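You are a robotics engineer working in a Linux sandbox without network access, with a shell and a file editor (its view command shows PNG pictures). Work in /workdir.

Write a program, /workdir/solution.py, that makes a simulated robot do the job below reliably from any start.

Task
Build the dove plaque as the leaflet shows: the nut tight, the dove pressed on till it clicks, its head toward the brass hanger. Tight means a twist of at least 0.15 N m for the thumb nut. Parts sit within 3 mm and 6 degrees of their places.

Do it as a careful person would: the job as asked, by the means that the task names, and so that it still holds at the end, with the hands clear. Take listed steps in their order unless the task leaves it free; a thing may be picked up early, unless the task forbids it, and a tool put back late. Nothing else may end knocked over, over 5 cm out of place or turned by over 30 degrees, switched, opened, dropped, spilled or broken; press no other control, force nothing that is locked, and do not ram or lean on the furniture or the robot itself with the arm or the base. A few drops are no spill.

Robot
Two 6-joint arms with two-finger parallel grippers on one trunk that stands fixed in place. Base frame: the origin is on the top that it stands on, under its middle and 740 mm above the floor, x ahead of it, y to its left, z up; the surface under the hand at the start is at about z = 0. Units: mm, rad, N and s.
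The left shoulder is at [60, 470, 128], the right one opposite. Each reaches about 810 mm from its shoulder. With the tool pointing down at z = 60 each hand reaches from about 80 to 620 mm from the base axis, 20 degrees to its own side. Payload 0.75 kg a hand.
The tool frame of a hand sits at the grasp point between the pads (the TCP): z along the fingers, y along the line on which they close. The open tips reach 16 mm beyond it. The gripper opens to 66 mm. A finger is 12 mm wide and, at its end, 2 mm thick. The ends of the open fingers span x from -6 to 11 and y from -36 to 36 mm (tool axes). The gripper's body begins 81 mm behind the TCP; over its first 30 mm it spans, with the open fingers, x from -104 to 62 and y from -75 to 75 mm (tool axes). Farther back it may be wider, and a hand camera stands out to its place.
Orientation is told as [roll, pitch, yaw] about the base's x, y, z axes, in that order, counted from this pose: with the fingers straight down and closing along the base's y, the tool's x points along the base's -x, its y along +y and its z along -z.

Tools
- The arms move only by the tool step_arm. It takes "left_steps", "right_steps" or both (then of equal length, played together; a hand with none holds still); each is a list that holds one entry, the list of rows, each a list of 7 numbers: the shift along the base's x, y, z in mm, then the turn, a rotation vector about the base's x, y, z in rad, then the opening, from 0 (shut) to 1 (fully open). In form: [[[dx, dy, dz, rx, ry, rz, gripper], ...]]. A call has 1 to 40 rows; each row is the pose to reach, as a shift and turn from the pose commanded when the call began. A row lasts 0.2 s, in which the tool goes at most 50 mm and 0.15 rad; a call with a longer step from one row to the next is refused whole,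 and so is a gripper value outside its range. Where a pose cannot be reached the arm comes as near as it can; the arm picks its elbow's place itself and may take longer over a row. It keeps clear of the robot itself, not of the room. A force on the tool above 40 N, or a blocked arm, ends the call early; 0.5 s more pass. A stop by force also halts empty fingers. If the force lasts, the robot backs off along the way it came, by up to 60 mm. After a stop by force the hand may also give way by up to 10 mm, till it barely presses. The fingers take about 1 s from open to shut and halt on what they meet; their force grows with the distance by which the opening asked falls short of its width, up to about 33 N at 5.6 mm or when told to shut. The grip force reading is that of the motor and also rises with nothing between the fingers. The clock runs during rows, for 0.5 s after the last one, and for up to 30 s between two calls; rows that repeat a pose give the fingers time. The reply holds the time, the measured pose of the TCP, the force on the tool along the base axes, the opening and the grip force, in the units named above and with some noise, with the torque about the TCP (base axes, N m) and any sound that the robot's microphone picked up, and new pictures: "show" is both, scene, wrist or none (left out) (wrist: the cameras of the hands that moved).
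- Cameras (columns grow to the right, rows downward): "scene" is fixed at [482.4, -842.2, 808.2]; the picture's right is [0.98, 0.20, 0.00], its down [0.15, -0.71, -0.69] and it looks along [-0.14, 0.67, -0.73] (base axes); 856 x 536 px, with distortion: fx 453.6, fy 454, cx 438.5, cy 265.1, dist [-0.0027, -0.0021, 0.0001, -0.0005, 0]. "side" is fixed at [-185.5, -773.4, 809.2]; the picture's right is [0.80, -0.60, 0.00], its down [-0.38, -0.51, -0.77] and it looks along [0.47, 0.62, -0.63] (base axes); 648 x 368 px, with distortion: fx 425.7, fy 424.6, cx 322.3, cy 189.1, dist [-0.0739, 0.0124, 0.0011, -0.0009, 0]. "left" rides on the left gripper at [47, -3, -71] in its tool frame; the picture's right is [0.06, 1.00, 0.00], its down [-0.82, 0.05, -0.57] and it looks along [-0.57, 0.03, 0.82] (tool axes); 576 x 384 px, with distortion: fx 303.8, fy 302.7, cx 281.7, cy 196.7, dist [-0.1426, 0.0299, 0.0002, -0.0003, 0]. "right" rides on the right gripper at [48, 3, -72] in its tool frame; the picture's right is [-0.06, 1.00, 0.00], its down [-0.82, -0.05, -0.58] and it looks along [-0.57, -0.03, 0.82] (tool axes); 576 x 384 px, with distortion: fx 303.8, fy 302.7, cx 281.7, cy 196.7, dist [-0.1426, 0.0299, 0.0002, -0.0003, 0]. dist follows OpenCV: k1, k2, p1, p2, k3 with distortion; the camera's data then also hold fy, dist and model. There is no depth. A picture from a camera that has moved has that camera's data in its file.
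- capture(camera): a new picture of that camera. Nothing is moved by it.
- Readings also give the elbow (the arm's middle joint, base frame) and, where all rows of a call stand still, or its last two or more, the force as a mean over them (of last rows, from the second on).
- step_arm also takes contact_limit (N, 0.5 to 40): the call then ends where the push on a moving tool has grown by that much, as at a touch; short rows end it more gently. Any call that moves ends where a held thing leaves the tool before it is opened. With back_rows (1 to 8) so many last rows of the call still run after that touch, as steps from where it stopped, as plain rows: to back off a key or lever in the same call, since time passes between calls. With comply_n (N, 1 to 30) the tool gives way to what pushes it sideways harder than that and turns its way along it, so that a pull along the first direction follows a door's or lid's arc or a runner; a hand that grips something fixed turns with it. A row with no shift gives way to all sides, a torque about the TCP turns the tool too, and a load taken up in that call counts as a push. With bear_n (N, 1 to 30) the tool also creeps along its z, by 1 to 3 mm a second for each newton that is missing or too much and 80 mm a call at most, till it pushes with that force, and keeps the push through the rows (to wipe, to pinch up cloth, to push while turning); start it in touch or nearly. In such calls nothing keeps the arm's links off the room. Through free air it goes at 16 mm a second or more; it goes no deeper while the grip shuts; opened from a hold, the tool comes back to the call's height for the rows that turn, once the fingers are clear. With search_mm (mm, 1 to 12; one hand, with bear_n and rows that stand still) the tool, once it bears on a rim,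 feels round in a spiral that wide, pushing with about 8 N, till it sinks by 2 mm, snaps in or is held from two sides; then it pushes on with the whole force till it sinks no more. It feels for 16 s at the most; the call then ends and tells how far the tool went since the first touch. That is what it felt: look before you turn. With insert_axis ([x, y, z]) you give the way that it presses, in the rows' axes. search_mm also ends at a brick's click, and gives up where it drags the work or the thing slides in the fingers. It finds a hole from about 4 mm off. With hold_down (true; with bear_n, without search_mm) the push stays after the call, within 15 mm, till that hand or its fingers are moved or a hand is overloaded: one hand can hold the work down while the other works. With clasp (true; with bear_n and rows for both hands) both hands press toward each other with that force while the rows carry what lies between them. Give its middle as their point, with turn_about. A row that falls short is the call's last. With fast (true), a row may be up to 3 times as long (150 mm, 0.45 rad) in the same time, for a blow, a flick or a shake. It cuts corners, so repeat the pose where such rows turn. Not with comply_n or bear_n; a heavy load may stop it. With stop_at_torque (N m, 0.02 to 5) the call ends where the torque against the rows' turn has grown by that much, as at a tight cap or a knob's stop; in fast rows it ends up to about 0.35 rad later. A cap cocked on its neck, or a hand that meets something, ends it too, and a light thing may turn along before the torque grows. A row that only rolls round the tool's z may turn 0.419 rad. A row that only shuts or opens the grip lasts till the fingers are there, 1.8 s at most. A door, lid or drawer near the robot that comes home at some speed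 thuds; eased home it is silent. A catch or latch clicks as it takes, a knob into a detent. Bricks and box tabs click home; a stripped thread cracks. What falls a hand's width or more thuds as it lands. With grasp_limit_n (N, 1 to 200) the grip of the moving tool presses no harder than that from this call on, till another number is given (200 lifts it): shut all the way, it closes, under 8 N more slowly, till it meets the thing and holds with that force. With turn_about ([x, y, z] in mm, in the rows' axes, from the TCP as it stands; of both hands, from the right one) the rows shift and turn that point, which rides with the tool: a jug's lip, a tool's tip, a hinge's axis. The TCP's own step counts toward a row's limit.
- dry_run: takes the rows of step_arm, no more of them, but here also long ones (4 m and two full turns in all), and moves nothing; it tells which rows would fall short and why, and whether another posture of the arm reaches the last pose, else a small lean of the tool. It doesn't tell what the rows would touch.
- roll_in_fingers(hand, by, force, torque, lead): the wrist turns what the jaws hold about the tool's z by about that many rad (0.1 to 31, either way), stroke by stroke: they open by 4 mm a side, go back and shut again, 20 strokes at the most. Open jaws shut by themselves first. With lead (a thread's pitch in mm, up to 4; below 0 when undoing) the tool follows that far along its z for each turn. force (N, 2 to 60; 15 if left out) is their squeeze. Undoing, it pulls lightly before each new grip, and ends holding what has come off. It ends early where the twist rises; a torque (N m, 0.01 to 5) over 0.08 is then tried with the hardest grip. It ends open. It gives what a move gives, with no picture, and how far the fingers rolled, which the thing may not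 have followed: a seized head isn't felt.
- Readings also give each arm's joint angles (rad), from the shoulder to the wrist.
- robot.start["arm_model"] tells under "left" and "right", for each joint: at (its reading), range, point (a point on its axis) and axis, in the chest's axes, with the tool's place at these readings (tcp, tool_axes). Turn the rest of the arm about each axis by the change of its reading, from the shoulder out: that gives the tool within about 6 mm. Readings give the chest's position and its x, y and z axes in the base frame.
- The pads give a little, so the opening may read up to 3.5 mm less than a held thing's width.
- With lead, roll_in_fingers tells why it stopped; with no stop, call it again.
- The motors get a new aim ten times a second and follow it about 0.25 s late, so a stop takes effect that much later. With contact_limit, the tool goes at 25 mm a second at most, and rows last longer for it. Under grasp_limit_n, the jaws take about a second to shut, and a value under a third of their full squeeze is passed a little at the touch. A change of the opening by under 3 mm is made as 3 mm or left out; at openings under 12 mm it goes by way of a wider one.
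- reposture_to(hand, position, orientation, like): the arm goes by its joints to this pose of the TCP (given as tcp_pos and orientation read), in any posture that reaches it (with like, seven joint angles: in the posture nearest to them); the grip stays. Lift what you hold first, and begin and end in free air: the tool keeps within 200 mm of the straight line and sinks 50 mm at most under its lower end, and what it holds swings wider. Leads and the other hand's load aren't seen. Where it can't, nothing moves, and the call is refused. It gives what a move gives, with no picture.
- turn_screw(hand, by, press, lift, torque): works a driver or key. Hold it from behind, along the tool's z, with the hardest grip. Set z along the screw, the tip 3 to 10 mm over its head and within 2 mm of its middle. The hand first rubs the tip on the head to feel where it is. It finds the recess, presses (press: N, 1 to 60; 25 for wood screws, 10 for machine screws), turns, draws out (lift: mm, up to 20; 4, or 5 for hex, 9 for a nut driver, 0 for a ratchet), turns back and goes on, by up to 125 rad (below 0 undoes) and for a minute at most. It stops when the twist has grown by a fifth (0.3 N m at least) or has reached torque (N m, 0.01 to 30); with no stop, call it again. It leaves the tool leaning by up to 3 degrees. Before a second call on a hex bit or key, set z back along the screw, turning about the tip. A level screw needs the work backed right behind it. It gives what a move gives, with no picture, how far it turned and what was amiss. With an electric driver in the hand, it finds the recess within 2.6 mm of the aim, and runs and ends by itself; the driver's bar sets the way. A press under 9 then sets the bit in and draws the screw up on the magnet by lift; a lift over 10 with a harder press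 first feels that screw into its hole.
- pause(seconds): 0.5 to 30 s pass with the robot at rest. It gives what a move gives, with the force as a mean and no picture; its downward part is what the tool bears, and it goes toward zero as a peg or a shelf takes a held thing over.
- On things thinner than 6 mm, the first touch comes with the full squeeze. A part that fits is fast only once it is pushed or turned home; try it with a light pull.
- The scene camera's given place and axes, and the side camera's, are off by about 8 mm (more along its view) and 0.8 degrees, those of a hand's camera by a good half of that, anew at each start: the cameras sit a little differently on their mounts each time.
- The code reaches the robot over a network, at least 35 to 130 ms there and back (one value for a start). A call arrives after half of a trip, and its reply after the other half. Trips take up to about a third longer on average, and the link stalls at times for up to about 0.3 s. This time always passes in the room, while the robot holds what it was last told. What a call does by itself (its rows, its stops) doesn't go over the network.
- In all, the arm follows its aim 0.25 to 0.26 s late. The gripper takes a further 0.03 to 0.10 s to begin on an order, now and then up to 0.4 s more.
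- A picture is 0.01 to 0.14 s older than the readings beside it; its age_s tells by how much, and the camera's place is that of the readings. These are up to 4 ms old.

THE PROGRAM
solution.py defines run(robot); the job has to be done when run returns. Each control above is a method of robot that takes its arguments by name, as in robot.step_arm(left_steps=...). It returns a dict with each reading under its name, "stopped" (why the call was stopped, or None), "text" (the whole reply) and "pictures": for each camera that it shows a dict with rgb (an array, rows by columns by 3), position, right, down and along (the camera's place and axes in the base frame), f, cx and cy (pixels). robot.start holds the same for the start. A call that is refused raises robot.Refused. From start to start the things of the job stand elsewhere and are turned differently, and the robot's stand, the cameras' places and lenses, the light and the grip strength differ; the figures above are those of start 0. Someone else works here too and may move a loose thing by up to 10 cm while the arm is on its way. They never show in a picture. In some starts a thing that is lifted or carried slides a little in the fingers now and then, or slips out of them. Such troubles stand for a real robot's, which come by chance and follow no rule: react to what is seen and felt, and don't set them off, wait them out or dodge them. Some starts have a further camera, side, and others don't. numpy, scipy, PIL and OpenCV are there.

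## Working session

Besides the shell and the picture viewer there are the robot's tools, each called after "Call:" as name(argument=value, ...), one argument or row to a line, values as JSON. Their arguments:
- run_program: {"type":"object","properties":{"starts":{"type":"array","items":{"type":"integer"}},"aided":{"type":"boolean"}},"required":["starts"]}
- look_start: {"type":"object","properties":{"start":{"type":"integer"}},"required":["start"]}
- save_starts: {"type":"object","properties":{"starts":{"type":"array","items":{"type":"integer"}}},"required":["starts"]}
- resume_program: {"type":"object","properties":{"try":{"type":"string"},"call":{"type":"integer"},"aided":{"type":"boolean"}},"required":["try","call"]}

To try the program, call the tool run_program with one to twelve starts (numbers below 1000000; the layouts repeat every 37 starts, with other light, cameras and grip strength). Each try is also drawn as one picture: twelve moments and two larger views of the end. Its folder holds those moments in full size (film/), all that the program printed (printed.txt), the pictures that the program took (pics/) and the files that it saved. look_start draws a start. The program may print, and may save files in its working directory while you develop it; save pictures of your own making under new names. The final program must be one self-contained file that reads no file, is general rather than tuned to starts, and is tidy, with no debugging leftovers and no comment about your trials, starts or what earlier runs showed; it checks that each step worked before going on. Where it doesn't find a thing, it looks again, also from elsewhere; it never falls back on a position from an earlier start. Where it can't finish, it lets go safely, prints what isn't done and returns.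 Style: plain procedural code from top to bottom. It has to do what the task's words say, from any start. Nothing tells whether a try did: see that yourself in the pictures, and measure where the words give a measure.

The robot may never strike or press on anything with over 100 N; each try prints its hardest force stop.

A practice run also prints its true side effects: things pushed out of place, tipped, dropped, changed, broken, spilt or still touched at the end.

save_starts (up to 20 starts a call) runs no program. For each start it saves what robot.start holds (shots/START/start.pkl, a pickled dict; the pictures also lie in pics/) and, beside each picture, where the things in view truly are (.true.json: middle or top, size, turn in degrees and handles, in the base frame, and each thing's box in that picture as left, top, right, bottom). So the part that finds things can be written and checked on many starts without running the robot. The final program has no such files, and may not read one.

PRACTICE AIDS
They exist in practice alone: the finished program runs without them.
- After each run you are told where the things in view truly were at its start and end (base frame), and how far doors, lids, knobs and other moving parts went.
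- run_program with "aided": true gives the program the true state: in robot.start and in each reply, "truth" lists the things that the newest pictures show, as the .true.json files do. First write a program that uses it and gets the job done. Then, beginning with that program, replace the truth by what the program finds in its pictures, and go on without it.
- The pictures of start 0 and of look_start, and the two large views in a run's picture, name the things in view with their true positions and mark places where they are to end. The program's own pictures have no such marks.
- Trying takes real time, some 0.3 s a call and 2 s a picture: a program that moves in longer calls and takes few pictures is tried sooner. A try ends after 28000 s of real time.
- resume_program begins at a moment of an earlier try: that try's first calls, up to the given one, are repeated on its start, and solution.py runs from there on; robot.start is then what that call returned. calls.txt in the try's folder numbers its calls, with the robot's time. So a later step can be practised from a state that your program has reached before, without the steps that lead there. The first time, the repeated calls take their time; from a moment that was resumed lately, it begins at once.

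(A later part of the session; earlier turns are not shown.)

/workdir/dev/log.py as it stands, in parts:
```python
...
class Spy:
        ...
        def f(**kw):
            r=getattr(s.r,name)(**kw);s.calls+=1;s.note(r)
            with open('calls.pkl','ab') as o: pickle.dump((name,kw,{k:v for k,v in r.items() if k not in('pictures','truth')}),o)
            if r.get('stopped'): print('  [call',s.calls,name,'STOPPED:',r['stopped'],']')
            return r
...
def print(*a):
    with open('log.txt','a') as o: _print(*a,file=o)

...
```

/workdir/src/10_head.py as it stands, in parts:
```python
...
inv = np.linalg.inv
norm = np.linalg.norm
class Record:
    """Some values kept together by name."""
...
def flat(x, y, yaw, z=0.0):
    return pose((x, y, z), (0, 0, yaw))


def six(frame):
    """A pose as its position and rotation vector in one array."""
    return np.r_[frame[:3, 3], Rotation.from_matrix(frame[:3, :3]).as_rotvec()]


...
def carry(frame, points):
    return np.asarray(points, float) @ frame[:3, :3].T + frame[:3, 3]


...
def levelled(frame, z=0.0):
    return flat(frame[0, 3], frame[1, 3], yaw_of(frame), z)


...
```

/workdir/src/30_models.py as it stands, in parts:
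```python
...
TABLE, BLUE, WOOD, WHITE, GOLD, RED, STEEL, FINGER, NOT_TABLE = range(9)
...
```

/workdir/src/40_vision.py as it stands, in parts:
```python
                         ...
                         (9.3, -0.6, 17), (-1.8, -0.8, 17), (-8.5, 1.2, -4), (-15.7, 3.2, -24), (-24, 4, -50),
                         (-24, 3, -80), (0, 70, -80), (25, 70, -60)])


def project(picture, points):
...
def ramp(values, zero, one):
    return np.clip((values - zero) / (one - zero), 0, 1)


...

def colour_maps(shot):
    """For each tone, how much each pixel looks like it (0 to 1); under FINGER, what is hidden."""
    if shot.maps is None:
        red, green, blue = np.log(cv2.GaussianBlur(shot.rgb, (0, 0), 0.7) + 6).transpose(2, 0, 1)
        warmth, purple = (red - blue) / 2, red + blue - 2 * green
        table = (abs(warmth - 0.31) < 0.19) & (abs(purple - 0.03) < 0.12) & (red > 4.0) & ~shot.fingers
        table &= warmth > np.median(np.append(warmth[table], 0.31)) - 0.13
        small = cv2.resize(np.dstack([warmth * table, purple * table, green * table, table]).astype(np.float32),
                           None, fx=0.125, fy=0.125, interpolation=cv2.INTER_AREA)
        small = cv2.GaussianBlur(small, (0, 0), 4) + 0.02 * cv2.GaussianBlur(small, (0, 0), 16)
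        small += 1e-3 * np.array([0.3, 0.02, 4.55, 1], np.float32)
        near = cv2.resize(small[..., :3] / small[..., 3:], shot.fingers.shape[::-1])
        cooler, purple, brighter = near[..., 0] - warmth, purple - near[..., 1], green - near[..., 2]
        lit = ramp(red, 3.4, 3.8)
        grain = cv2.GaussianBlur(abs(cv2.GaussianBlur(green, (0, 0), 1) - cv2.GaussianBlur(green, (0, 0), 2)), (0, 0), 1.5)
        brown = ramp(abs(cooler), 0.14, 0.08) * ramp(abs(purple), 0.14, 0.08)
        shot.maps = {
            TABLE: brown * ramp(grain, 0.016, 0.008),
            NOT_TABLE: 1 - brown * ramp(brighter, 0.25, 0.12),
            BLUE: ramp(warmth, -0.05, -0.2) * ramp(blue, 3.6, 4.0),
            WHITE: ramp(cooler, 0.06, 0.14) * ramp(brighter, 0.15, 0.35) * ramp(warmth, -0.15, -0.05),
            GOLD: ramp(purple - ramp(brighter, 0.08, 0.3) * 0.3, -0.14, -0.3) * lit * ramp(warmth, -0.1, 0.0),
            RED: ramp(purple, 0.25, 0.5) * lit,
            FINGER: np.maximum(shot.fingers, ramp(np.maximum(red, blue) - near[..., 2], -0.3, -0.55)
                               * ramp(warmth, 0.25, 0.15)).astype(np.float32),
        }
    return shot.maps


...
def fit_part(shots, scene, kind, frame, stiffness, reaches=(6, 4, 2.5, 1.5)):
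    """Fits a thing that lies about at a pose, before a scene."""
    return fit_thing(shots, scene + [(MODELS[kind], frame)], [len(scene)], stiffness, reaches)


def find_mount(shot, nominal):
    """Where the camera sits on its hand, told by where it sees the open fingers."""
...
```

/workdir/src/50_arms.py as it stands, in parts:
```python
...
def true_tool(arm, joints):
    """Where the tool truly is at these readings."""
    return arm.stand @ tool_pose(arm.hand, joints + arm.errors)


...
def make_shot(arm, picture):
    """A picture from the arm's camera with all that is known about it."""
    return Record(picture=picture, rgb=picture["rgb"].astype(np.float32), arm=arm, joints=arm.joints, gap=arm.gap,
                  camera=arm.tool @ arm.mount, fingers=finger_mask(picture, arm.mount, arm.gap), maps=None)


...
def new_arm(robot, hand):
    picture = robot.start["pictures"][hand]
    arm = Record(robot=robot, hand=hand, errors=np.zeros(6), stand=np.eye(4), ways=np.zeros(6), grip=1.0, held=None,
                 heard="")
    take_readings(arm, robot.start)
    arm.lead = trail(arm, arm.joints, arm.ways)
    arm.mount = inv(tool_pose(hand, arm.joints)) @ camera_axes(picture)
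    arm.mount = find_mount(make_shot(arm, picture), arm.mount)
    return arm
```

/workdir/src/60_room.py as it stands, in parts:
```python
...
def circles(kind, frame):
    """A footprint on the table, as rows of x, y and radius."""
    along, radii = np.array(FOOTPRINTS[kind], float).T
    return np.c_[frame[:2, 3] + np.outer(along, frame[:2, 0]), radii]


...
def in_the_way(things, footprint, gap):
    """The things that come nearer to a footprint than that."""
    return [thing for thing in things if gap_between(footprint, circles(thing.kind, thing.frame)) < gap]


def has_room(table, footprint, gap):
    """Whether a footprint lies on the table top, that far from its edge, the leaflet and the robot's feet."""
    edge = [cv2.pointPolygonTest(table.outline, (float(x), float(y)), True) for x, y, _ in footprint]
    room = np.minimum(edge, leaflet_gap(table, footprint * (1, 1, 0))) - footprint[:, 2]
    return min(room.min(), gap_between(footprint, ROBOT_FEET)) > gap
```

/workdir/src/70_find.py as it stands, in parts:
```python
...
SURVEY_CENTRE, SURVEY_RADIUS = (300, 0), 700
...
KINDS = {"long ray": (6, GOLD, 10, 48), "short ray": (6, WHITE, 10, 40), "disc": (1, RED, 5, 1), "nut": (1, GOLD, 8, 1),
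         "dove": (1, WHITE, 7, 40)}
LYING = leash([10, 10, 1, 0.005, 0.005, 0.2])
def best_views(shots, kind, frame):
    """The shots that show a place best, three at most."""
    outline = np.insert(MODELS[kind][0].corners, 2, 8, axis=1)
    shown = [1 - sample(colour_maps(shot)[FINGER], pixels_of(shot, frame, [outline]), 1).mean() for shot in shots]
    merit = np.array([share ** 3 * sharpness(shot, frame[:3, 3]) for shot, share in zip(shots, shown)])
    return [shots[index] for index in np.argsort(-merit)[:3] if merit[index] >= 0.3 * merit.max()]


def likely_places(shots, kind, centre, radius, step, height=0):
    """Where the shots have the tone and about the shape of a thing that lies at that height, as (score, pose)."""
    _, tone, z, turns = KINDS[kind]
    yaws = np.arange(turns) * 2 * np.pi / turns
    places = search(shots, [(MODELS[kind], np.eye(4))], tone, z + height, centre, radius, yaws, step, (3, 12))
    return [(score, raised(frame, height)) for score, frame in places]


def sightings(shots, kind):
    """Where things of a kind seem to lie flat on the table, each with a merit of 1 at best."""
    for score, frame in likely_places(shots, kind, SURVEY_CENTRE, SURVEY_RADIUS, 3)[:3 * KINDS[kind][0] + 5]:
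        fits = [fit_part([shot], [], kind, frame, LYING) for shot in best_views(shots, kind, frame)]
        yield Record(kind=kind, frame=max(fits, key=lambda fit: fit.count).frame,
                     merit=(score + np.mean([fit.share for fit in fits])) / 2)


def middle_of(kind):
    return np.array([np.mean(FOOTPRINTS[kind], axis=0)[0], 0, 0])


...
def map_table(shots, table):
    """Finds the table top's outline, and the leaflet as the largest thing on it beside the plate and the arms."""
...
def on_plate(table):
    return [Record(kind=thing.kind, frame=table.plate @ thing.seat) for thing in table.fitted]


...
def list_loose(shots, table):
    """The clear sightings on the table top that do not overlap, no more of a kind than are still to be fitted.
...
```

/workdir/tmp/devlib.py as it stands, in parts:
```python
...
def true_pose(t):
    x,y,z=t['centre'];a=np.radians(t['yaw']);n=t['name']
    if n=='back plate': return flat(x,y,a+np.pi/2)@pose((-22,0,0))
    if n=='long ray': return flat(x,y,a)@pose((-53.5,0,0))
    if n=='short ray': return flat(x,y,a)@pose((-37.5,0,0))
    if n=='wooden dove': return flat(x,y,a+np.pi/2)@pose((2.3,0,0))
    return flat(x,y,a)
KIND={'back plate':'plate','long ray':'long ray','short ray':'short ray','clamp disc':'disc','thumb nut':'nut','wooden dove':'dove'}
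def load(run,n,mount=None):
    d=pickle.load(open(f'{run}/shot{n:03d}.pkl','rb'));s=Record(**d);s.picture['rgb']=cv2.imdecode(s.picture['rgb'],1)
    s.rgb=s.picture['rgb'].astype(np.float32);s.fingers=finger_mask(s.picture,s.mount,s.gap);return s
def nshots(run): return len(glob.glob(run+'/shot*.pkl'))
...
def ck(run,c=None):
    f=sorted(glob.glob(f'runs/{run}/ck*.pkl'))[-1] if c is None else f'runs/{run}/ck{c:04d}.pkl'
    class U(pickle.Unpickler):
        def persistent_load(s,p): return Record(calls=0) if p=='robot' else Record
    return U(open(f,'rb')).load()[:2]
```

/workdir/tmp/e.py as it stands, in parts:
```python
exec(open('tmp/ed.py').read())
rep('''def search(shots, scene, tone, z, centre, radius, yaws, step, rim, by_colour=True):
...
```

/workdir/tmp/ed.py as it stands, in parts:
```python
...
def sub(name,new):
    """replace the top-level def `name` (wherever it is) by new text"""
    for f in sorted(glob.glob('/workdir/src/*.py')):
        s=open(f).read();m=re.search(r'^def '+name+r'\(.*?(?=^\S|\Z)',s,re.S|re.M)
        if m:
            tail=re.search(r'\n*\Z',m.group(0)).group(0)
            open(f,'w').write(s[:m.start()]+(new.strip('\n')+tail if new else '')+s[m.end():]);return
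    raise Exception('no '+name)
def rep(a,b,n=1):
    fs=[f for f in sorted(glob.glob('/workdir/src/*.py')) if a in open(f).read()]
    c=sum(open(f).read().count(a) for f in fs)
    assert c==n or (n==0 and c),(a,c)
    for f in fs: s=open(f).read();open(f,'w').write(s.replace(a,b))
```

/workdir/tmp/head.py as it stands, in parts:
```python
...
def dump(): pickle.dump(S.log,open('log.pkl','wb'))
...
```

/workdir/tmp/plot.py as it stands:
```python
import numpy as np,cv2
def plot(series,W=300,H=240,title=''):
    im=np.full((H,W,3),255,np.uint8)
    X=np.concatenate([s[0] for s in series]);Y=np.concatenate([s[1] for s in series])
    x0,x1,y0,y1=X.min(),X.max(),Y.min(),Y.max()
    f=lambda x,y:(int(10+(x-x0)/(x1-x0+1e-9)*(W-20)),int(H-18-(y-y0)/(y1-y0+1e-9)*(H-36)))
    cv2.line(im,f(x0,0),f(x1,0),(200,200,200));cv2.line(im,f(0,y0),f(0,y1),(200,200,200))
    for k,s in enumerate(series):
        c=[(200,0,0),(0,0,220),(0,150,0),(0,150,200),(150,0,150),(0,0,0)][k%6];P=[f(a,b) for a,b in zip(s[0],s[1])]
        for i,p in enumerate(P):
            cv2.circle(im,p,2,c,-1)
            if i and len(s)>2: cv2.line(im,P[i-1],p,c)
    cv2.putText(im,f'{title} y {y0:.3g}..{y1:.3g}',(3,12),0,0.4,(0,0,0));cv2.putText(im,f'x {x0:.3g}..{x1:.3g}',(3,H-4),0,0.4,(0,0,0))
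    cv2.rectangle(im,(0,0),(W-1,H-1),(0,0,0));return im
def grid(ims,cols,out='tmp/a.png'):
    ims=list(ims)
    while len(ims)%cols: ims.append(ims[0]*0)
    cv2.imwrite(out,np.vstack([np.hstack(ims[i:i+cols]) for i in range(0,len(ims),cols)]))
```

```bash
cd /workdir && rm -rf old/src11 && cp -r src old/src11 && cat tmp/ed.py && python3 - <<'E'
exec(open('tmp/ed.py').read())
rep('''def colour_maps(shot):
    """For each tone, how much each pixel looks like it (0 to 1); under FINGER, what is hidden."""
    if shot.maps is None:
        red, green, blue = np.log(cv2.GaussianBlur(shot.rgb, (0, 0), 0.7) + 6).transpose(2, 0, 1)
        warmth, purple = (red - blue) / 2, red + blue - 2 * green
        table = (abs(warmth - 0.31) < 0.19) & (abs(purple - 0.03) < 0.12) & (red > 4.0) & ~shot.fingers
        table &= warmth > np.median(np.append(warmth[table], 0.31)) - 0.13
''','''def hues(shot):
    """The logarithms of each pixel's red, green and blue, and how warm and how purple it is."""
    red, green, blue = np.log(cv2.GaussianBlur(shot.rgb, (0, 0), 0.7) + 6).transpose(2, 0, 1)
    return red, green, blue, (red - blue) / 2, red + blue - 2 * green


def colour_gains(shot):
    """The gains for red, green and blue that take out most of a camera's colour cast, going by the table's wood."""
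    red, green, _, warmth, purple = hues(shot)
    wood = (abs(warmth - WOOD_WARMTH) < 0.24) & (abs(purple - WOOD_PURPLE) < 0.16) & (red > 3.8) & ~shot.fingers
    if wood.mean() < 0.05:
        return np.ones(3)
    wood &= green < np.percentile(green[wood], 20) + 0.4
    warmer, purpler = 0.8 * (WOOD_WARMTH - np.median(warmth[wood])), 0.8 * (WOOD_PURPLE - np.median(purple[wood]))
    return np.exp([purpler / 2 + warmer, 0, purpler / 2 - warmer])


def balanced(rgb, gains):
    """The picture times the gains, except where it is burnt out."""
    rgb = rgb.astype(np.float32)
    return rgb * (1 + np.float32(gains - 1) * ramp(rgb[..., 1:2], 255, 215))


def colour_maps(shot):
    """For each tone, how much each pixel looks like it (0 to 1); under FINGER, what is hidden."""
    if shot.maps is None:
        red, green, blue, warmth, purple = hues(shot)
        table = (abs(warmth - WOOD_WARMTH) < 0.19) & (abs(purple - WOOD_PURPLE) < 0.12) & (red > 4.0) & ~shot.fingers
        table &= warmth > np.median(np.append(warmth[table], WOOD_WARMTH)) - 0.13
''')
rep('''small += 1e-3 * np.array([0.3, 0.02, 4.55, 1], np.float32)''','''small += 1e-3 * np.array([WOOD_WARMTH, WOOD_PURPLE, 4.55, 1], np.float32)''')
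rep('''                         (-24, 3, -80), (0, 70, -80), (25, 70, -60)])
''','''                         (-24, 3, -80), (0, 70, -80), (25, 70, -60)])
WOOD_WARMTH, WOOD_PURPLE = 0.31, 0.03
''')
rep('''rgb=picture["rgb"].astype(np.float32), arm=arm''','''rgb=balanced(picture["rgb"], arm.gains), arm=arm''')
rep('''                 heard="")''','''                 heard="", gains=np.ones(3))''')
rep('''    arm.mount = find_mount(make_shot(arm, picture), arm.mount)
''','''    arm.mount = find_mount(make_shot(arm, picture), arm.mount)
    arm.gains = colour_gains(make_shot(arm, picture))
''')
E
cat > tmp/wb2.py <<'E'
exec(open('/workdir/tmp/devlib.py').read())
def truth_near(*a): return ''
for r in sorted(sum((glob.glob('runs/'+p+'*') for p in sys.argv[1:]),[])):
    c=int(sorted(glob.glob(r+'/ck*.pkl'))[1][-8:-4]);arms,table=ck(r[5:],c);A={a.hand:a for a in arms}
    G={s.hand:colour_gains(s) for s in (load(r,0),load(r,1))}
    out=r[5:]+' '+str(G['left'][[0,2]])+str(G['right'][[0,2]])
    for wb in (0,1):
        shots=[load(r,n) for n in range(2,16)]
        for s in shots:
            a=A[s.hand];s.camera=true_tool(a,s.joints)@a.mount
            if wb: s.rgb=balanced(s.picture['rgb'],G[s.hand])
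        map_table(shots,table)
        L=list_loose(shots,table);m=[t.merit for t in L]
        T=[(KIND.get(t['name']),np.array(t['centre'][:2])) for s in shots for t in (s.truth or [])]
        ok=sum(any(k==t.kind and norm(p-carry(t.frame,middle_of(t.kind))[:2])<25 for k,p in T) for t in L)
        out+=' | n %d ok %d merit %.3f min %.2f w %.0f'%(len(L),ok,np.mean(m),min(m),table.leaflet_width)
    print(out,flush=True)
E
(python3 tmp/wb2.py 064 > tmp/wb_a.txt 2>&1 & python3 tmp/wb2.py 055 > tmp/wb_b.txt 2>&1; wait); cat tmp/wb_a.txt tmp/wb_b.txt
```

```text
import re,glob
def sub(name,new):
    """replace the top-level def `name` (wherever it is) by new text"""
    for f in sorted(glob.glob('/workdir/src/*.py')):
        s=open(f).read();m=re.search(r'^def '+name+r'\(.*?(?=^\S|\Z)',s,re.S|re.M)
        if m:
            tail=re.search(r'\n*\Z',m.group(0)).group(0)
            open(f,'w').write(s[:m.start()]+(new.strip('\n')+tail if new else '')+s[m.end():]);return
    raise Exception('no '+name)
def rep(a,b,n=1):
    fs=[f for f in sorted(glob.glob('/workdir/src/*.py')) if a in open(f).read()]
    c=sum(open(f).read().count(a) for f in fs)
    assert c==n or (n==0 and c),(a,c)
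    for f in fs: s=open(f).read();open(f,'w').write(s.replace(a,b))
064_start2007 [1.04 0.94][1.04 0.94] | n 15 ok 15 merit 0.910 min 0.82 w 438 | n 15 ok 15 merit 0.910 min 0.82 w 438
064_start2018 [0.99 1.  ][0.99 0.99] | n 15 ok 15 merit 0.903 min 0.83 w 433 | n 15 ok 15 merit 0.903 min 0.83 w 433
064_start2021 [0.95 1.13][0.97 1.06] | n 14 ok 14 merit 0.911 min 0.81 w 432 | n 13 ok 13 merit 0.916 min 0.83 w 432
064_start2041 [0.93 1.06][0.99 0.98] | n 14 ok 14 merit 0.901 min 0.81 w 437 | n 14 ok 14 merit 0.903 min 0.81 w 437
064_start2042 [1.18 0.9 ][1.04 0.97] | n 14 ok 14 merit 0.895 min 0.81 w 441 | n 15 ok 15 merit 0.908 min 0.80 w 441
064_start2083 [0.99 1.04][1.   1.04] | n 15 ok 15 merit 0.928 min 0.89 w 435 | n 15 ok 15 merit 0.927 min 0.89 w 435
064_start2094 [0.97 1.02][1.01 0.98] | n 13 ok 13 merit 0.892 min 0.82 w 442 | n 13 ok 13 merit 0.892 min 0.82 w 442
064_start2104 [0.98 1.04][1. 1.] | n 15 ok 15 merit 0.923 min 0.83 w 441 | n 15 ok 15 merit 0.923 min 0.83 w 441
064_start2108 [1.14 0.93][1. 1.] | n 15 ok 15 merit 0.908 min 0.83 w 436 | n 15 ok 15 merit 0.911 min 0.83 w 436
064_start2114 [1.01 0.98][1.04 0.92] | n 13 ok 13 merit 0.913 min 0.80 w 432 | n 13 ok 13 merit 0.914 min 0.80 w 431
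064_start2133 [0.97 1.03][0.86 1.09] | n 15 ok 15 merit 0.915 min 0.83 w 432 | n 15 ok 15 merit 0.917 min 0.83 w 432
064_start2136 [1.01 1.  ][1. 1.] | n 14 ok 14 merit 0.909 min 0.84 w 433 | n 14 ok 14 merit 0.909 min 0.84 w 433
055_start119 [1.01 0.99][1.06 0.95] | n 15 ok 15 merit 0.894 min 0.80 w 442 | n 15 ok 15 merit 0.895 min 0.80 w 442
055_start120 [0.99 1.03][0.98 1.05] | n 11 ok 11 merit 0.903 min 0.82 w 440 | n 11 ok 11 merit 0.903 min 0.83 w 440
055_start121 [1.03 0.99][1.01 0.99] | n 15 ok 15 merit 0.922 min 0.86 w 440 | n 15 ok 15 merit 0.922 min 0.86 w 440
055_start123 [1.11 0.94][1.02 0.99] | n 15 ok 15 merit 0.898 min 0.81 w 439 | n 15 ok 15 merit 0.900 min 0.81 w 439
055_start124 [1.   1.01][0.98 1.02] | n 14 ok 14 merit 0.901 min 0.81 w 432 | n 14 ok 14 merit 0.901 min 0.81 w 432
055_start128 [0.94 1.06][0.97 1.04] | n 14 ok 14 merit 0.905 min 0.82 w 434 | n 14 ok 14 merit 0.903 min 0.82 w 434
055_start132 [0.99 1.01][1.06 0.99] | n 15 ok 15 merit 0.911 min 0.82 w 440 | n 15 ok 15 merit 0.911 min 0.82 w 440
055_start136 [0.97 1.07][0.96 1.07] | n 15 ok 15 merit 0.903 min 0.83 w 433 | n 15 ok 15 merit 0.903 min 0.84 w 433
055_start140 [0.91 1.05][0.96 1.02] | n 15 ok 15 merit 0.920 min 0.87 w 437 | n 15 ok 15 merit 0.919 min 0.87 w 437
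055_start141 [1.01 1.01][1. 1.] | n 15 ok 15 merit 0.929 min 0.87 w 441 | n 15 ok 15 merit 0.929 min 0.87 w 441
055_start168 [1.   1.03][0.97 1.04] | n 15 ok 15 merit 0.925 min 0.85 w 444 | n 15 ok 15 merit 0.925 min 0.85 w 444
055_start77 [0.95 1.03][0.95 1.05] | n 15 ok 15 merit 0.907 min 0.85 w 435 | n 15 ok 15 merit 0.908 min 0.85 w 435
```

```bash
cd /workdir && grep -E "MISHAP|^survey|^CK" runs/064_start2042/log.txt | cut -c1-200 | head -90
```

```text
CK 0 0 t 0.0
survey [('long', 0.94), ('long', 0.93), ('disc', 0.97), ('long', 0.87), ('long', 0.85), ('nut', 0.94), ('shor', 0.93), ('shor', 0.93), ('shor', 0.91), ('long', 0.81), ('shor', 0.9), ('shor', 0.88), ('
CK 91 0 t 224.7
CK 103 0 t 256.9
CK 115 0 t 285.7
CK 129 0 t 311.0
CK 155 1 t 360.8
MISHAP the left arm was stopped: stopped in row 15 (left hand): the held thing left the tool; the commanded pose is now the measured one call 161
CK 161 1 t 378.0
survey [('long', 0.9), ('long', 0.89), ('disc', 0.97), ('shor', 0.94), ('shor', 0.94), ('nut', 0.92), ('shor', 0.9), ('shor', 0.89), ('shor', 0.88), ('dove', 0.84)] [585.98  -6.74   0.     0.     0.  
CK 237 1 t 576.8
MISHAP the long ray lies otherwise than was thought call 241
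CK 241 1 t 591.1
MISHAP the long ray lies otherwise than was thought call 247
CK 247 1 t 601.9
MISHAP the long ray is not where it was call 251
CK 251 1 t 609.7
survey [('long', 0.92), ('long', 0.89), ('disc', 0.97), ('shor', 0.95), ('long', 0.84), ('nut', 0.94), ('shor', 0.92), ('shor', 0.9), ('shor', 0.89), ('shor', 0.88), ('dove', 0.81)] [586.48  -6.68   0
CK 311 1 t 759.2
MISHAP the short ray is not where it was call 316
CK 316 1 t 778.4
survey [('long', 0.89), ('long', 0.88), ('disc', 0.96), ('shor', 0.94), ('nut', 0.93), ('shor', 0.92), ('long', 0.81), ('shor', 0.9), ('shor', 0.88), ('shor', 0.88), ('dove', 0.82)] [585.74  -5.04   0
CK 403 1 t 1025.6
CK 418 1 t 1064.4
CK 427 1 t 1090.6
CK 460 2 t 1162.3
CK 495 3 t 1223.5
CK 524 4 t 1277.4
CK 556 5 t 1335.0
MISHAP a long ray is missing call 556
CK 556 5 t 1335.0
survey [('disc', 0.98), ('shor', 0.94), ('shor', 0.94), ('nut', 0.93), ('shor', 0.91), ('shor', 0.9), ('shor', 0.88)] [584.82  -7.23   0.     0.     0.     0.14] ['long ray', 'short ray', 'dove']
CK 649 5 t 1596.0
CK 658 5 t 1626.9
MISHAP a long ray is missing call 658
CK 658 5 t 1626.9
survey [('disc', 0.96), ('shor', 0.95), ('shor', 0.94), ('nut', 0.93), ('shor', 0.89), ('shor', 0.88), ('shor', 0.87), ('dove', 0.81)] [585.96  -6.74   0.     0.     0.     0.13] ['long ray', 'short r
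CK 708 5 t 1742.9
CK 717 5 t 1773.9
MISHAP the long ray is not where it was call 721
CK 721 5 t 1788.8
survey [('disc', 0.97), ('shor', 0.95), ('nut', 0.94), ('shor', 0.93), ('shor', 0.89), ('shor', 0.89), ('shor', 0.88), ('dove', 0.83)] [585.71  -4.78   0.     0.     0.     0.13] ['long ray', 'short r
CK 770 5 t 1893.6
MISHAP the long ray is not where it was call 775
CK 775 5 t 1921.4
survey [('disc', 0.98), ('shor', 0.95), ('shor', 0.92), ('nut', 0.92), ('shor', 0.9), ('shor', 0.87), ('shor', 0.87), ('dove', 0.83)] [585.5   -8.57   0.     0.     0.     0.14] ['long ray', 'short ra
CK 840 5 t 2076.1
MISHAP the short ray cannot be reached call 870
CK 870 5 t 2096.3
survey [('disc', 0.97), ('shor', 0.94), ('nut', 0.93), ('shor', 0.93), ('shor', 0.9), ('shor', 0.89), ('shor', 0.88)] [586.33  -4.7    0.     0.     0.     0.13] ['long ray', 'short ray', 'dove']
CK 944 5 t 2282.2
CK 953 5 t 2306.5
MISHAP the long ray is not where it was call 958
CK 958 5 t 2329.0
survey [('disc', 0.98), ('shor', 0.94), ('nut', 0.93), ('shor', 0.92), ('shor', 0.9), ('shor', 0.89), ('shor', 0.87), ('dove', 0.81)] [586.27  -6.7    0.     0.     0.     0.13] ['long ray', 'short ra
CK 1000 5 t 2414.1
CK 1014 5 t 2453.3
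CK 1023 5 t 2477.1
MISHAP the long ray is not where it was call 1027
CK 1027 5 t 2491.8
survey [('disc', 0.96), ('shor', 0.94), ('shor', 0.94), ('nut', 0.93), ('shor', 0.9), ('shor', 0.9), ('shor', 0.88), ('dove', 0.82)] [584.71  -6.09   0.     0.     0.     0.12] ['long ray', 'short ray
CK 1120 5 t 2743.1
CK 1129 5 t 2776.3
MISHAP the long ray is not where it was call 1135
CK 1135 5 t 2788.0
survey [('disc', 0.96), ('shor', 0.95), ('nut', 0.94), ('shor', 0.92), ('shor', 0.9), ('shor', 0.88), ('shor', 0.88)] [586.66  -6.39   0.     0.     0.     0.13] ['long ray', 'short ray', 'dove']
CK 1185 5 t 2917.7
MISHAP the long ray is not where it was call 1189
CK 1189 5 t 2939.9
survey [('disc', 0.97), ('nut', 0.94), ('shor', 0.94), ('shor', 0.94), ('shor', 0.9), ('shor', 0.9), ('shor', 0.87)] [587.06  -4.6    0.     0.     0.     0.13] ['long ray', 'short ray', 'dove']
CK 1256 5 t 3109.9
CK 1265 5 t 3142.8
MISHAP the long ray cannot be put in as it is held call 1280
CK 1280 5 t 3184.9
CK 1294 5 t 3224.1
CK 1332 6 t 3296.4
CK 1341 6 t 3322.3
CK 1373 7 t 3386.4
CK 1402 8 t 3442.8
CK 1431 9 t 3495.4
CK 1466 10 t 3560.4
CK 1498 11 t 3615.1
CK 1532 12 t 3675.3
CK 1541 12 t 3705.4
CK 1567 13 t 3770.8
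CK 1591 14 t 3818.9
CK 1734 14 t 4095.1
MISHAP the back plate is not where it was call 1752
CK 1752 14 t 4146.3
survey [('dove', 0.81)] [585.99  -6.78   0.     0.     0.     0.14] []
```

```bash
cd /workdir && cat > tmp/wb3.py <<'E'
exec(open('/workdir/tmp/devlib.py').read())
def truth_near(*a): return ''
r='runs/064_start2042';N=nshots(r)
C=[pickle.load(open(f'{r}/shot{n:03d}.pkl','rb'))['call'] for n in range(N)]
G={s.hand:colour_gains(s) for s in (load(r,0),load(r,1))}
for c in map(int,sys.argv[1:]):
    arms,table=ck(r[5:],c);ns=[n for n in range(N) if C[n]>c][:14]
    print(c,ns[0],[C[n] for n in ns])
    for wb in (0,1):
        shots=[load(r,n) for n in ns]
        for s in shots:
            if wb: s.rgb=balanced(s.picture['rgb'],G[s.hand])
        T={(t['name'],tuple(t['centre']),t['tilt']) for s in shots for t in (s.truth or []) if KIND.get(t['name']) in KINDS}
        L=list_loose(shots,table)
        print('  ',wb,len(L),'missed',[t for t in T if not any(l.kind==KIND[t[0]] and norm(t[1][:2]-carry(l.frame,middle_of(l.kind))[:2])<25 for l in L+on_plate(table))])
E
(python3 tmp/wb3.py 161 316 658 > tmp/wb_a.txt 2>&1 & python3 tmp/wb3.py 775 958 1135 > tmp/wb_b.txt 2>&1; wait); cat tmp/wb_a.txt tmp/wb_b.txt
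```

```text
161 55 [166, 168, 170, 172, 174, 176, 178, 180, 182, 184, 186, 188, 190, 192]
   0 10 missed [('short ray', (210.0, 218.0, 6.0), 0), ('long ray', (204.0, 307.0, 6.0), 0), ('long ray', (354.0, 159.0, 13.0), 8), ('long ray', (310.0, 257.0, 6.0), 0)]
   1 12 missed [('short ray', (210.0, 218.0, 6.0), 0), ('long ray', (354.0, 159.0, 13.0), 8)]
316 127 [318, 320, 322, 324, 326, 328, 330, 332, 334, 336, 338, 340, 342, 344]
   0 11 missed [('short ray', (210.0, 218.0, 6.0), 0), ('long ray', (204.0, 307.0, 6.0), 0), ('long ray', (354.0, 159.0, 13.0), 8)]
   1 12 missed [('short ray', (210.0, 218.0, 6.0), 0), ('long ray', (354.0, 159.0, 13.0), 8)]
658 246 [661, 663, 665, 667, 669, 671, 673, 675, 677, 679, 681, 683, 685, 687]
   0 8 missed [('short ray', (210.0, 218.0, 6.0), 0), ('long ray', (204.0, 307.0, 6.0), 0)]
   1 8 missed [('short ray', (210.0, 218.0, 6.0), 0), ('long ray', (204.0, 307.0, 6.0), 0)]
775 300 [778, 780, 782, 784, 786, 788, 790, 792, 794, 796, 798, 800, 802, 804]
   0 8 missed [('short ray', (210.0, 218.0, 6.0), 0), ('long ray', (204.0, 307.0, 6.0), 0)]
   1 8 missed [('short ray', (210.0, 218.0, 6.0), 0), ('long ray', (204.0, 307.0, 6.0), 0)]
958 373 [960, 962, 964, 966, 968, 970, 972, 974, 976, 978, 980, 982, 984, 986]
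   0 8 missed [('short ray', (210.0, 218.0, 6.0), 0), ('long ray', (204.0, 307.0, 6.0), 0)]
   1 9 missed [('short ray', (210.0, 218.0, 6.0), 0)]
1135 451 [1138, 1140, 1142, 1144, 1146, 1148, 1150, 1152, 1154, 1156, 1158, 1160, 1162, 1164]
   0 7 missed [('short ray', (241.0, 236.0, 6.0), 0), ('wooden dove', (487.0, 361.0, 9.0), 0), ('long ray', (204.0, 308.0, 6.0), 0)]
   1 9 missed [('short ray', (241.0, 236.0, 6.0), 0)]
```

```bash
cd /workdir && cat > tmp/wb4.py <<'E'
exec(open('/workdir/tmp/devlib.py').read())
def truth_near(*a): return ''
r='runs/064_start2042'
G={s.hand:colour_gains(s) for s in (load(r,0),load(r,1))}
arms,table=ck(r[5:],658);shots=[load(r,n) for n in range(246,260)]
for s in shots: s.rgb=balanced(s.picture['rgb'],G[s.hand])
ims=[]
for kind,p in (('short ray',(210,218)),('long ray',(204,307))):
    for score, frame in likely_places(shots, kind, SURVEY_CENTRE, SURVEY_RADIUS, 3)[:60]:
        if norm(carry(frame,middle_of(kind))[:2]-p)<30:
            B=best_views(shots, kind, frame)
            fits = [fit_part([shot], [], kind, frame, LYING) for shot in B]
            print(kind,score,six(frame),[(s.n,round(f.share,2),f.count) for s,f in zip(B,fits)])
B=best_views(shots,'short ray',flat(210,240,0))
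for s in B:
    m=colour_maps(s)
    ims+=[np.clip(s.rgb,0,255).astype(np.uint8)[...,::-1],(np.dstack([m[WHITE],m[TABLE],m[GOLD]])*255).astype(np.uint8)]
cv2.imwrite('tmp/a.png',np.vstack([np.hstack(ims[i:i+2]) for i in range(0,len(ims),2)]))
E
python3 tmp/wb4.py; grep -n "^def overhead" -A62 src/40_vision.py
```

```text
short ray 0.73819363 [204.   174.     0.     0.     0.     1.41] [(248, np.float64(0.55), 57), (251, np.float64(0.93), 83), (247, np.float64(0.53), 61)]
short ray 0.63712865 [222.   249.     0.    -0.    -0.    -1.88] [(248, np.float64(0.37), 36), (251, np.float64(0.3), 29), (247, np.float64(0.36), 42)]
long ray 0.76185113 [225.   255.     0.     0.     0.     1.96] [(248, np.float64(0.99), 141), (251, np.float64(0.99), 97), (252, np.float64(0.5), 72)]
long ray 0.6267927 [180.   369.     0.     0.     0.    -1.18] [(248, np.float64(0.28), 36), (251, np.float64(0.44), 52), (252, np.float64(0.39), 57)]
292:def overhead(shots, tone, centre, half, step, z):
293-    """The plane at height z from straight above, its rows running along y: where it has a tone, and where it is seen."""
294-    line = np.arange(-half, half + 1) * step
295-    x, y = np.meshgrid(centre[0] + line, centre[1] + line)
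296-    plane = np.dstack([x, y, np.full_like(x, z)])
297-    match, seen, weight = np.zeros((3, *x.shape), np.float32)
298-    for shot in shots:
299-        maps, points = colour_maps(shot), carry(inv(shot.camera), plane).astype(np.float32)
300-        pixels = project(shot.picture, points)
301-        shown = (1 - sample(maps[FINGER], pixels, outside=1)) * (points[..., 2] > 20)
302-        trust = shown * sharpness(shot, plane)
303-        match += trust * sample(maps[tone], pixels)
304-        weight += trust
305-        seen = np.maximum(seen, shown)
306-    return seen * match / (weight + 1e-6), seen
307-
308-
309-def template(scene, tone, yaw, half, step, rim):
310-    """A scene from above as two masks, each summing to 1: where a tone shows, and a rim round that."""
311-    image = np.zeros((2 * half + 1,) * 2, np.uint8)
312-    for part, frame in sorted(((part, frame) for model, frame in scene for part in model),
313-                              key=lambda entry: entry[0].top + entry[1][2, 3]):
314-        outline = carry(flat(0, 0, yaw) @ frame, np.insert(part.corners, 2, 0, axis=1))[:, :2]
315-        fill(image, outline / step + half, int(part.tone == tone))
316-    distance = cv2.distanceTransform(1 - image, cv2.DIST_L2, 3) * step
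317-    around = (distance > rim[0]) & (distance <= rim[1])
318-    return (image / image.sum()).astype(np.float32), (around / around.sum()).astype(np.float32)
319-
320-
321-def search(shots, scene, tone, z, centre, radius, yaws, step, rim):
322-    """Matches a scene's plan with the pictures round a place by one tone; gives the best places as (score, pose)."""
323-    size = max(norm(carry(frame, np.insert(part.corners, 2, 0, axis=1))[:, :2], axis=1).max()
324-               for model, frame in scene for part in model if part.tone == tone)
325-    half, reach = int((size + rim[1]) / step) + 1, int(radius / step) + 1
326-    match, seen = overhead(shots, tone, centre, half + reach, step, z)
327-    best = np.full((2 * reach + 1,) * 2, -1, np.float32)
328-    best_yaw = np.zeros_like(best)
329-    for yaw in yaws:
330-        inside, around = (cv2.matchTemplate(match, mask, cv2.TM_CCORR)
331-                          / (0.92 * cv2.matchTemplate(seen, mask, cv2.TM_CCORR) + 0.08)
332-                          for mask in template(scene, tone, yaw, half, step, rim))
333-        better = inside - around > best
334-        best[better], best_yaw[better] = (inside - around)[better], yaw
335-    window = np.ones((2 * int(12 / step) + 1,) * 2, np.uint8)
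336-    rows, columns = np.nonzero((best >= cv2.dilate(best, window)) & (best > 0.15))
337-    places = [(best[r, c], flat(centre[0] + (c - reach) * step, centre[1] + (r - reach) * step, best_yaw[r, c]))
338-              for r, c in zip(rows, columns)]
339-    return sorted(places, key=lambda place: -place[0])
340-
341-
```

View /workdir/tmp/a.png

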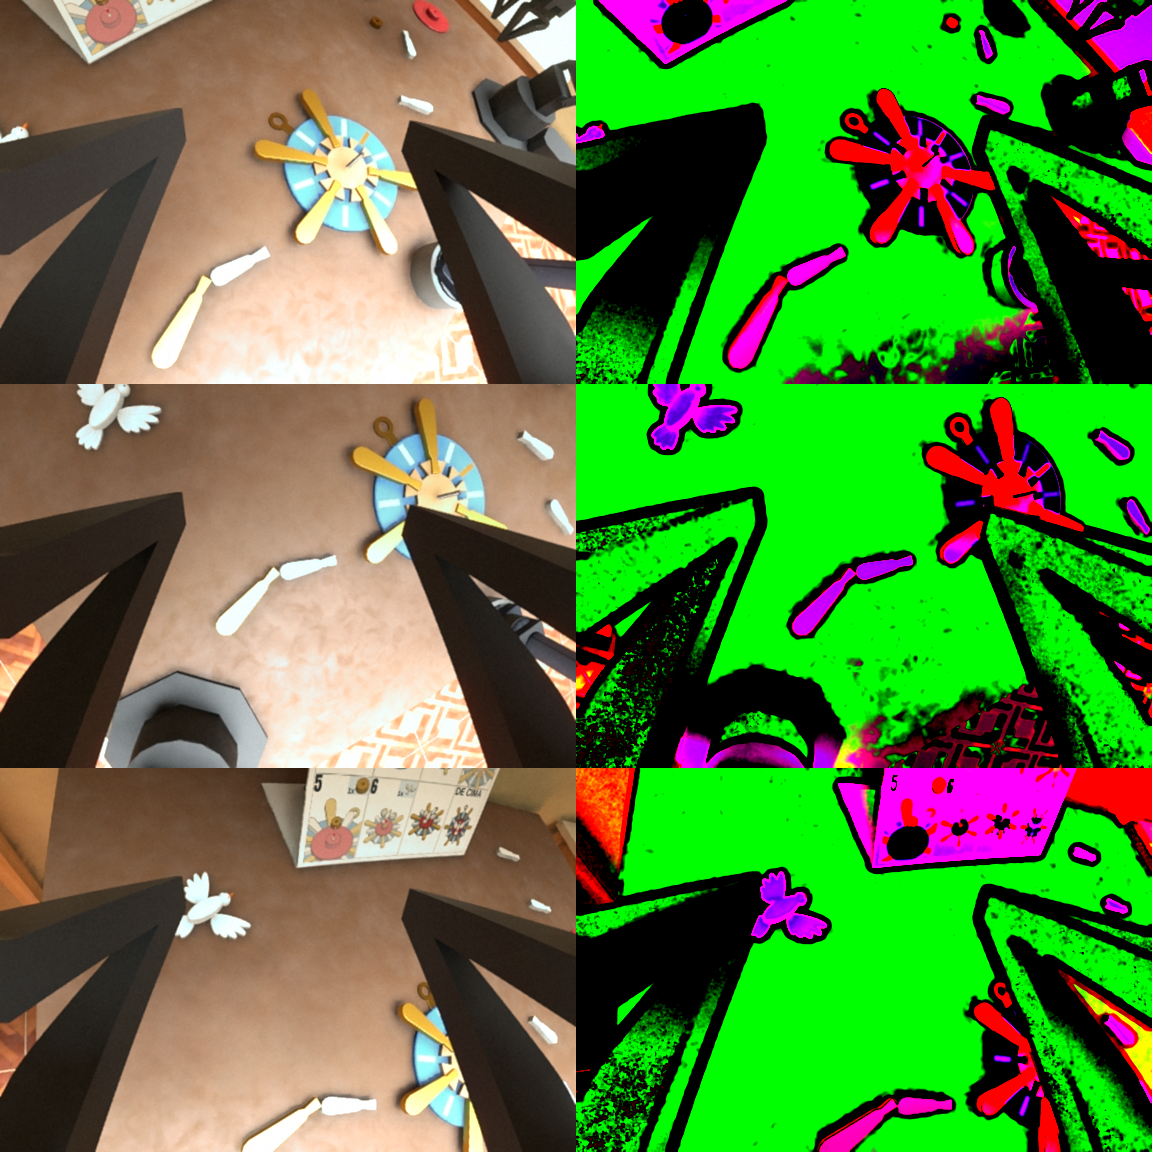

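```bash
cd /workdir && grep -n "^def fit_part" -A14 src/*.py | cut -d- -f3- ; python3 - <<'E'
exec(open('tmp/ed.py').read())
sub('sightings','''def sightings(shots, kind):
    """Where things of a kind seem to lie flat on the table, each with a merit of 1 at best."""
    for score, frame in likely_places(shots, kind, SURVEY_CENTRE, SURVEY_RADIUS, 3)[:3 * KINDS[kind][0] + 5]:
        views = best_views(shots, kind, frame)
        for _ in range(2):
            fits = [fit_part([shot], [], kind, frame, LYING) for shot in views]
            frame = levelled(max(fits, key=lambda fit: fit.count * fit.share).frame)
        yield Record(kind=kind, frame=frame, merit=(score + np.mean([fit.share for fit in fits])) / 2)
''')
E
grep -n "^def levelled" -A6 src/*.py
sed -i 's/for wb in (0,1)/for wb in (1,)/' tmp/wb2.py tmp/wb3.py
(python3 tmp/wb3.py 161 316 658 > tmp/wb_a.txt 2>&1 & python3 tmp/wb3.py 775 958 1135 > tmp/wb_b.txt 2>&1; wait); grep missed tmp/wb_a.txt tmp/wb_b.txt
(python3 tmp/wb2.py 064 > tmp/wb_a.txt 2>&1 & python3 tmp/wb2.py 055 > tmp/wb_b.txt 2>&1; wait); cat tmp/wb_a.txt tmp/wb_b.txt | cut -d']' -f3
```

```text
src/40_vision.py:259:def fit_part(shots, scene, kind, frame, stiffness, reaches=(6, 4, 2.5, 1.5)):
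    """Fits a thing that lies about at a pose, before a scene."""
    return fit_thing(shots, scene + [(MODELS[kind], frame)], [len(scene)], stiffness, reaches)


def find_mount(shot, nominal):
    """Where the camera sits on its hand, told by where it sees the open fingers."""
    points, ways = [], []
    for side in (1, -1):
        for (start, end), count in zip((FINGER_EDGES + (0, shot.gap / 2, 0)) * (1, side, 1), (20, 8, 20)):
            points.append(start + np.linspace(0.1, 0.9, count)[:, None] * (end - start))
            ways.append(np.tile(side * (end - start) / norm(end - start), (count, 1)))
    points, ways = np.vstack(points), np.vstack(ways)
    frame, brightened = inv(nominal), altered(shot, rgb=20 * np.sqrt(shot.rgb), camera=np.eye(4))
    normals = edge_pixels(brightened, frame, points, ways)[1]
src/10_head.py:73:def levelled(frame, z=0.0):
src/10_head.py-74-    return flat(frame[0, 3], frame[1, 3], yaw_of(frame), z)
src/10_head.py-75-
src/10_head.py-76-
src/10_head.py-77-def shifted(frame, shift):
src/10_head.py-78-    return pose(shift) @ frame
src/10_head.py-79-
tmp/wb_a.txt:   1 12 missed [('short ray', (210.0, 218.0, 6.0), 0), ('long ray', (354.0, 159.0, 13.0), 8)]
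tmp/wb_a.txt:   1 12 missed [('short ray', (210.0, 218.0, 6.0), 0), ('long ray', (354.0, 159.0, 13.0), 8)]
tmp/wb_a.txt:   1 9 missed [('short ray', (210.0, 218.0, 6.0), 0)]
tmp/wb_b.txt:   1 9 missed [('short ray', (210.0, 218.0, 6.0), 0)]
tmp/wb_b.txt:   1 9 missed [('short ray', (210.0, 218.0, 6.0), 0)]
tmp/wb_b.txt:   1 9 missed [('short ray', (241.0, 236.0, 6.0), 0)]
 | n 15 ok 15 merit 0.910 min 0.82 w 438
 | n 15 ok 15 merit 0.903 min 0.83 w 433
 | n 13 ok 13 merit 0.916 min 0.83 w 432
 | n 14 ok 14 merit 0.909 min 0.86 w 437
 | n 14 ok 14 merit 0.917 min 0.80 w 441
 | n 15 ok 15 merit 0.926 min 0.89 w 435
 | n 12 ok 12 merit 0.897 min 0.82 w 442
 | n 15 ok 15 merit 0.924 min 0.84 w 441
 | n 15 ok 15 merit 0.915 min 0.87 w 436
 | n 13 ok 13 merit 0.913 min 0.80 w 431
 | n 15 ok 15 merit 0.923 min 0.83 w 432
 | n 14 ok 14 merit 0.909 min 0.84 w 433
 | n 15 ok 15 merit 0.900 min 0.81 w 442
 | n 11 ok 11 merit 0.892 min 0.83 w 440
 | n 15 ok 15 merit 0.917 min 0.86 w 440
 | n 15 ok 15 merit 0.905 min 0.86 w 439
 | n 14 ok 14 merit 0.914 min 0.81 w 432
 | n 14 ok 14 merit 0.903 min 0.82 w 434
 | n 15 ok 15 merit 0.914 min 0.87 w 440
 | n 15 ok 15 merit 0.910 min 0.84 w 433
 | n 15 ok 15 merit 0.918 min 0.85 w 437
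 | n 15 ok 15 merit 0.929 min 0.87 w 441
 | n 15 ok 15 merit 0.926 min 0.86 w 444
 | n 15 ok 15 merit 0.912 min 0.85 w 435
```

```bash
cd /workdir && cat > tmp/wb5.py <<'E'
exec(open('/workdir/tmp/devlib.py').read())
def truth_near(*a): return ''
R=[]
for r in sorted(sum((glob.glob('runs/'+p+'*') for p in sys.argv[2:]),[])):
    c=int(sorted(glob.glob(r+'/ck*.pkl'))[1][-8:-4]);arms,table=ck(r[5:],c);A={a.hand:a for a in arms}
    G={s.hand:colour_gains(s) for s in (load(r,0),load(r,1))}
    shots=[load(r,n) for n in range(2,16)]
    for s in shots:
        a=A[s.hand];s.camera=true_tool(a,s.joints)@a.mount;s.rgb=balanced(s.picture['rgb'],G[s.hand])
    T={(KIND.get(t['name']),tuple(t['centre'][:2]),t['yaw']):t for s in shots for t in (s.truth or []) if KIND.get(t['name']) in KINDS}
    for kind in KINDS:
        for score, frame in likely_places(shots, kind, SURVEY_CENTRE, SURVEY_RADIUS, 3)[:3 * KINDS[kind][0] + 5]:
            views = best_views(shots, kind, frame)
            if not has_room(table, circles(kind,frame).mean(axis=0)[None], -10) or in_the_way([Record(kind='plate',frame=table.plate)],circles(kind,frame),-7): continue
            S=[]
            for _ in range(2):
                fits = [fit_part([shot], [], kind, frame, LYING) for shot in views]
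                frame = levelled(max(fits, key=lambda fit: fit.count * fit.share).frame);S.append([(round(float(f.share),2),f.count) for f in fits])
            p=carry(frame,middle_of(kind))[:2]
            k=min(T,key=lambda k:norm(k[1]-p));d=six(inv(true_pose(T[k]))@frame)
            ok=k[0]==kind and norm(d[:2])<20 and (kind in('nut','disc') or abs(d[5])<0.4)
            R.append((r[5:],kind,'ok' if ok else 'other' if norm(k[1]-p)<50 else 'none',float(score),S,[s.n for s in views],p.round()))
pickle.dump(R,open(sys.argv[1],'wb'))
E
(python3 tmp/wb5.py tmp/Ra.pkl 064 & python3 tmp/wb5.py tmp/Rb.pkl 055; wait); python3 - <<'E'
import pickle,numpy as np
R=pickle.load(open('/workdir/tmp/Ra.pkl','rb'))+pickle.load(open('/workdir/tmp/Rb.pkl','rb'))
m=lambda r:(r[3]+np.mean([s for s,_ in r[4][1]]))/2
print(sum(r[2]=='ok' for r in R),len(R))
for r in sorted(R,key=m):
    if (r[2]=='ok' and m(r)<0.81) or (r[2]=='none' and m(r)>0.6) or (r[2]=='other' and m(r)>0.74): print(r[0][-4:],r[1],r[2],'%.2f score %.2f'%(m(r),r[3]),r[4][1],r[5],r[6])
E
```

```text
358 1020
t120 short ray ok 0.66 score 0.74 [(0.59, 68), (0.76, 116), (0.39, 61)] [4, 11, 7] [181.  42.]
2041 short ray ok 0.72 score 0.75 [(0.68, 66), (0.7, 107)] [15, 14] [ 239. -460.]
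t120 short ray ok 0.74 score 0.78 [(0.69, 98), (0.69, 105), (0.73, 77)] [11, 14, 12] [173. -80.]
2041 long ray other 0.75 score 0.71 [(0.62, 90), (0.74, 86), (1.0, 83)] [9, 14, 10] [ 589. -358.]
2094 long ray ok 0.77 score 0.71 [(0.53, 77), (0.95, 119), (0.99, 145)] [3, 4, 8] [520.  64.]
2021 short ray ok 0.77 score 0.90 [(0.62, 96), (0.45, 66), (0.85, 85)] [12, 13, 14] [ 114. -103.]
2094 long ray ok 0.78 score 0.74 [(0.95, 90), (0.99, 142), (0.49, 76)] [7, 3, 11] [309. 145.]
2136 short ray ok 0.78 score 0.88 [(0.67, 101)] [13] [  35. -348.]
2114 short ray ok 0.78 score 0.87 [(0.69, 105), (0.7, 105), (0.67, 105)] [14, 11, 12] [ 244. -107.]
2042 long ray ok 0.78 score 0.83 [(1.0, 140), (0.67, 82), (0.53, 76)] [7, 3, 8] [208. 299.]
t128 short ray ok 0.78 score 0.85 [(0.64, 78), (0.78, 95)] [15, 14] [ 205. -454.]
2114 short ray ok 0.78 score 0.87 [(0.67, 89), (0.74, 84), (0.67, 84)] [13, 12, 14] [ 86. -48.]
2094 long ray ok 0.79 score 0.75 [(1.0, 145), (0.5, 74), (0.99, 147)] [14, 11, 10] [283. -52.]
2021 short ray ok 0.80 score 0.87 [(0.67, 95), (0.89, 101), (0.61, 96)] [14, 15, 13] [ 157. -366.]
t124 short ray ok 0.80 score 0.87 [(0.85, 68), (0.68, 85), (0.67, 102)] [13, 12, 14] [  77. -112.]
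2042 short ray ok 0.80 score 0.85 [(0.64, 72), (0.81, 85), (0.81, 127)] [4, 7, 5] [235.  -7.]
2114 dove ok 0.80 score 0.89 [(0.78, 169), (0.65, 172)] [2, 3] [671. 365.]
t119 dove ok 0.80 score 0.87 [(0.79, 165), (0.68, 143)] [2, 3] [636. 516.]
t124 short ray ok 0.81 score 0.86 [(0.74, 111), (0.81, 130), (0.71, 110)] [13, 14, 12] [183. -30.]
```

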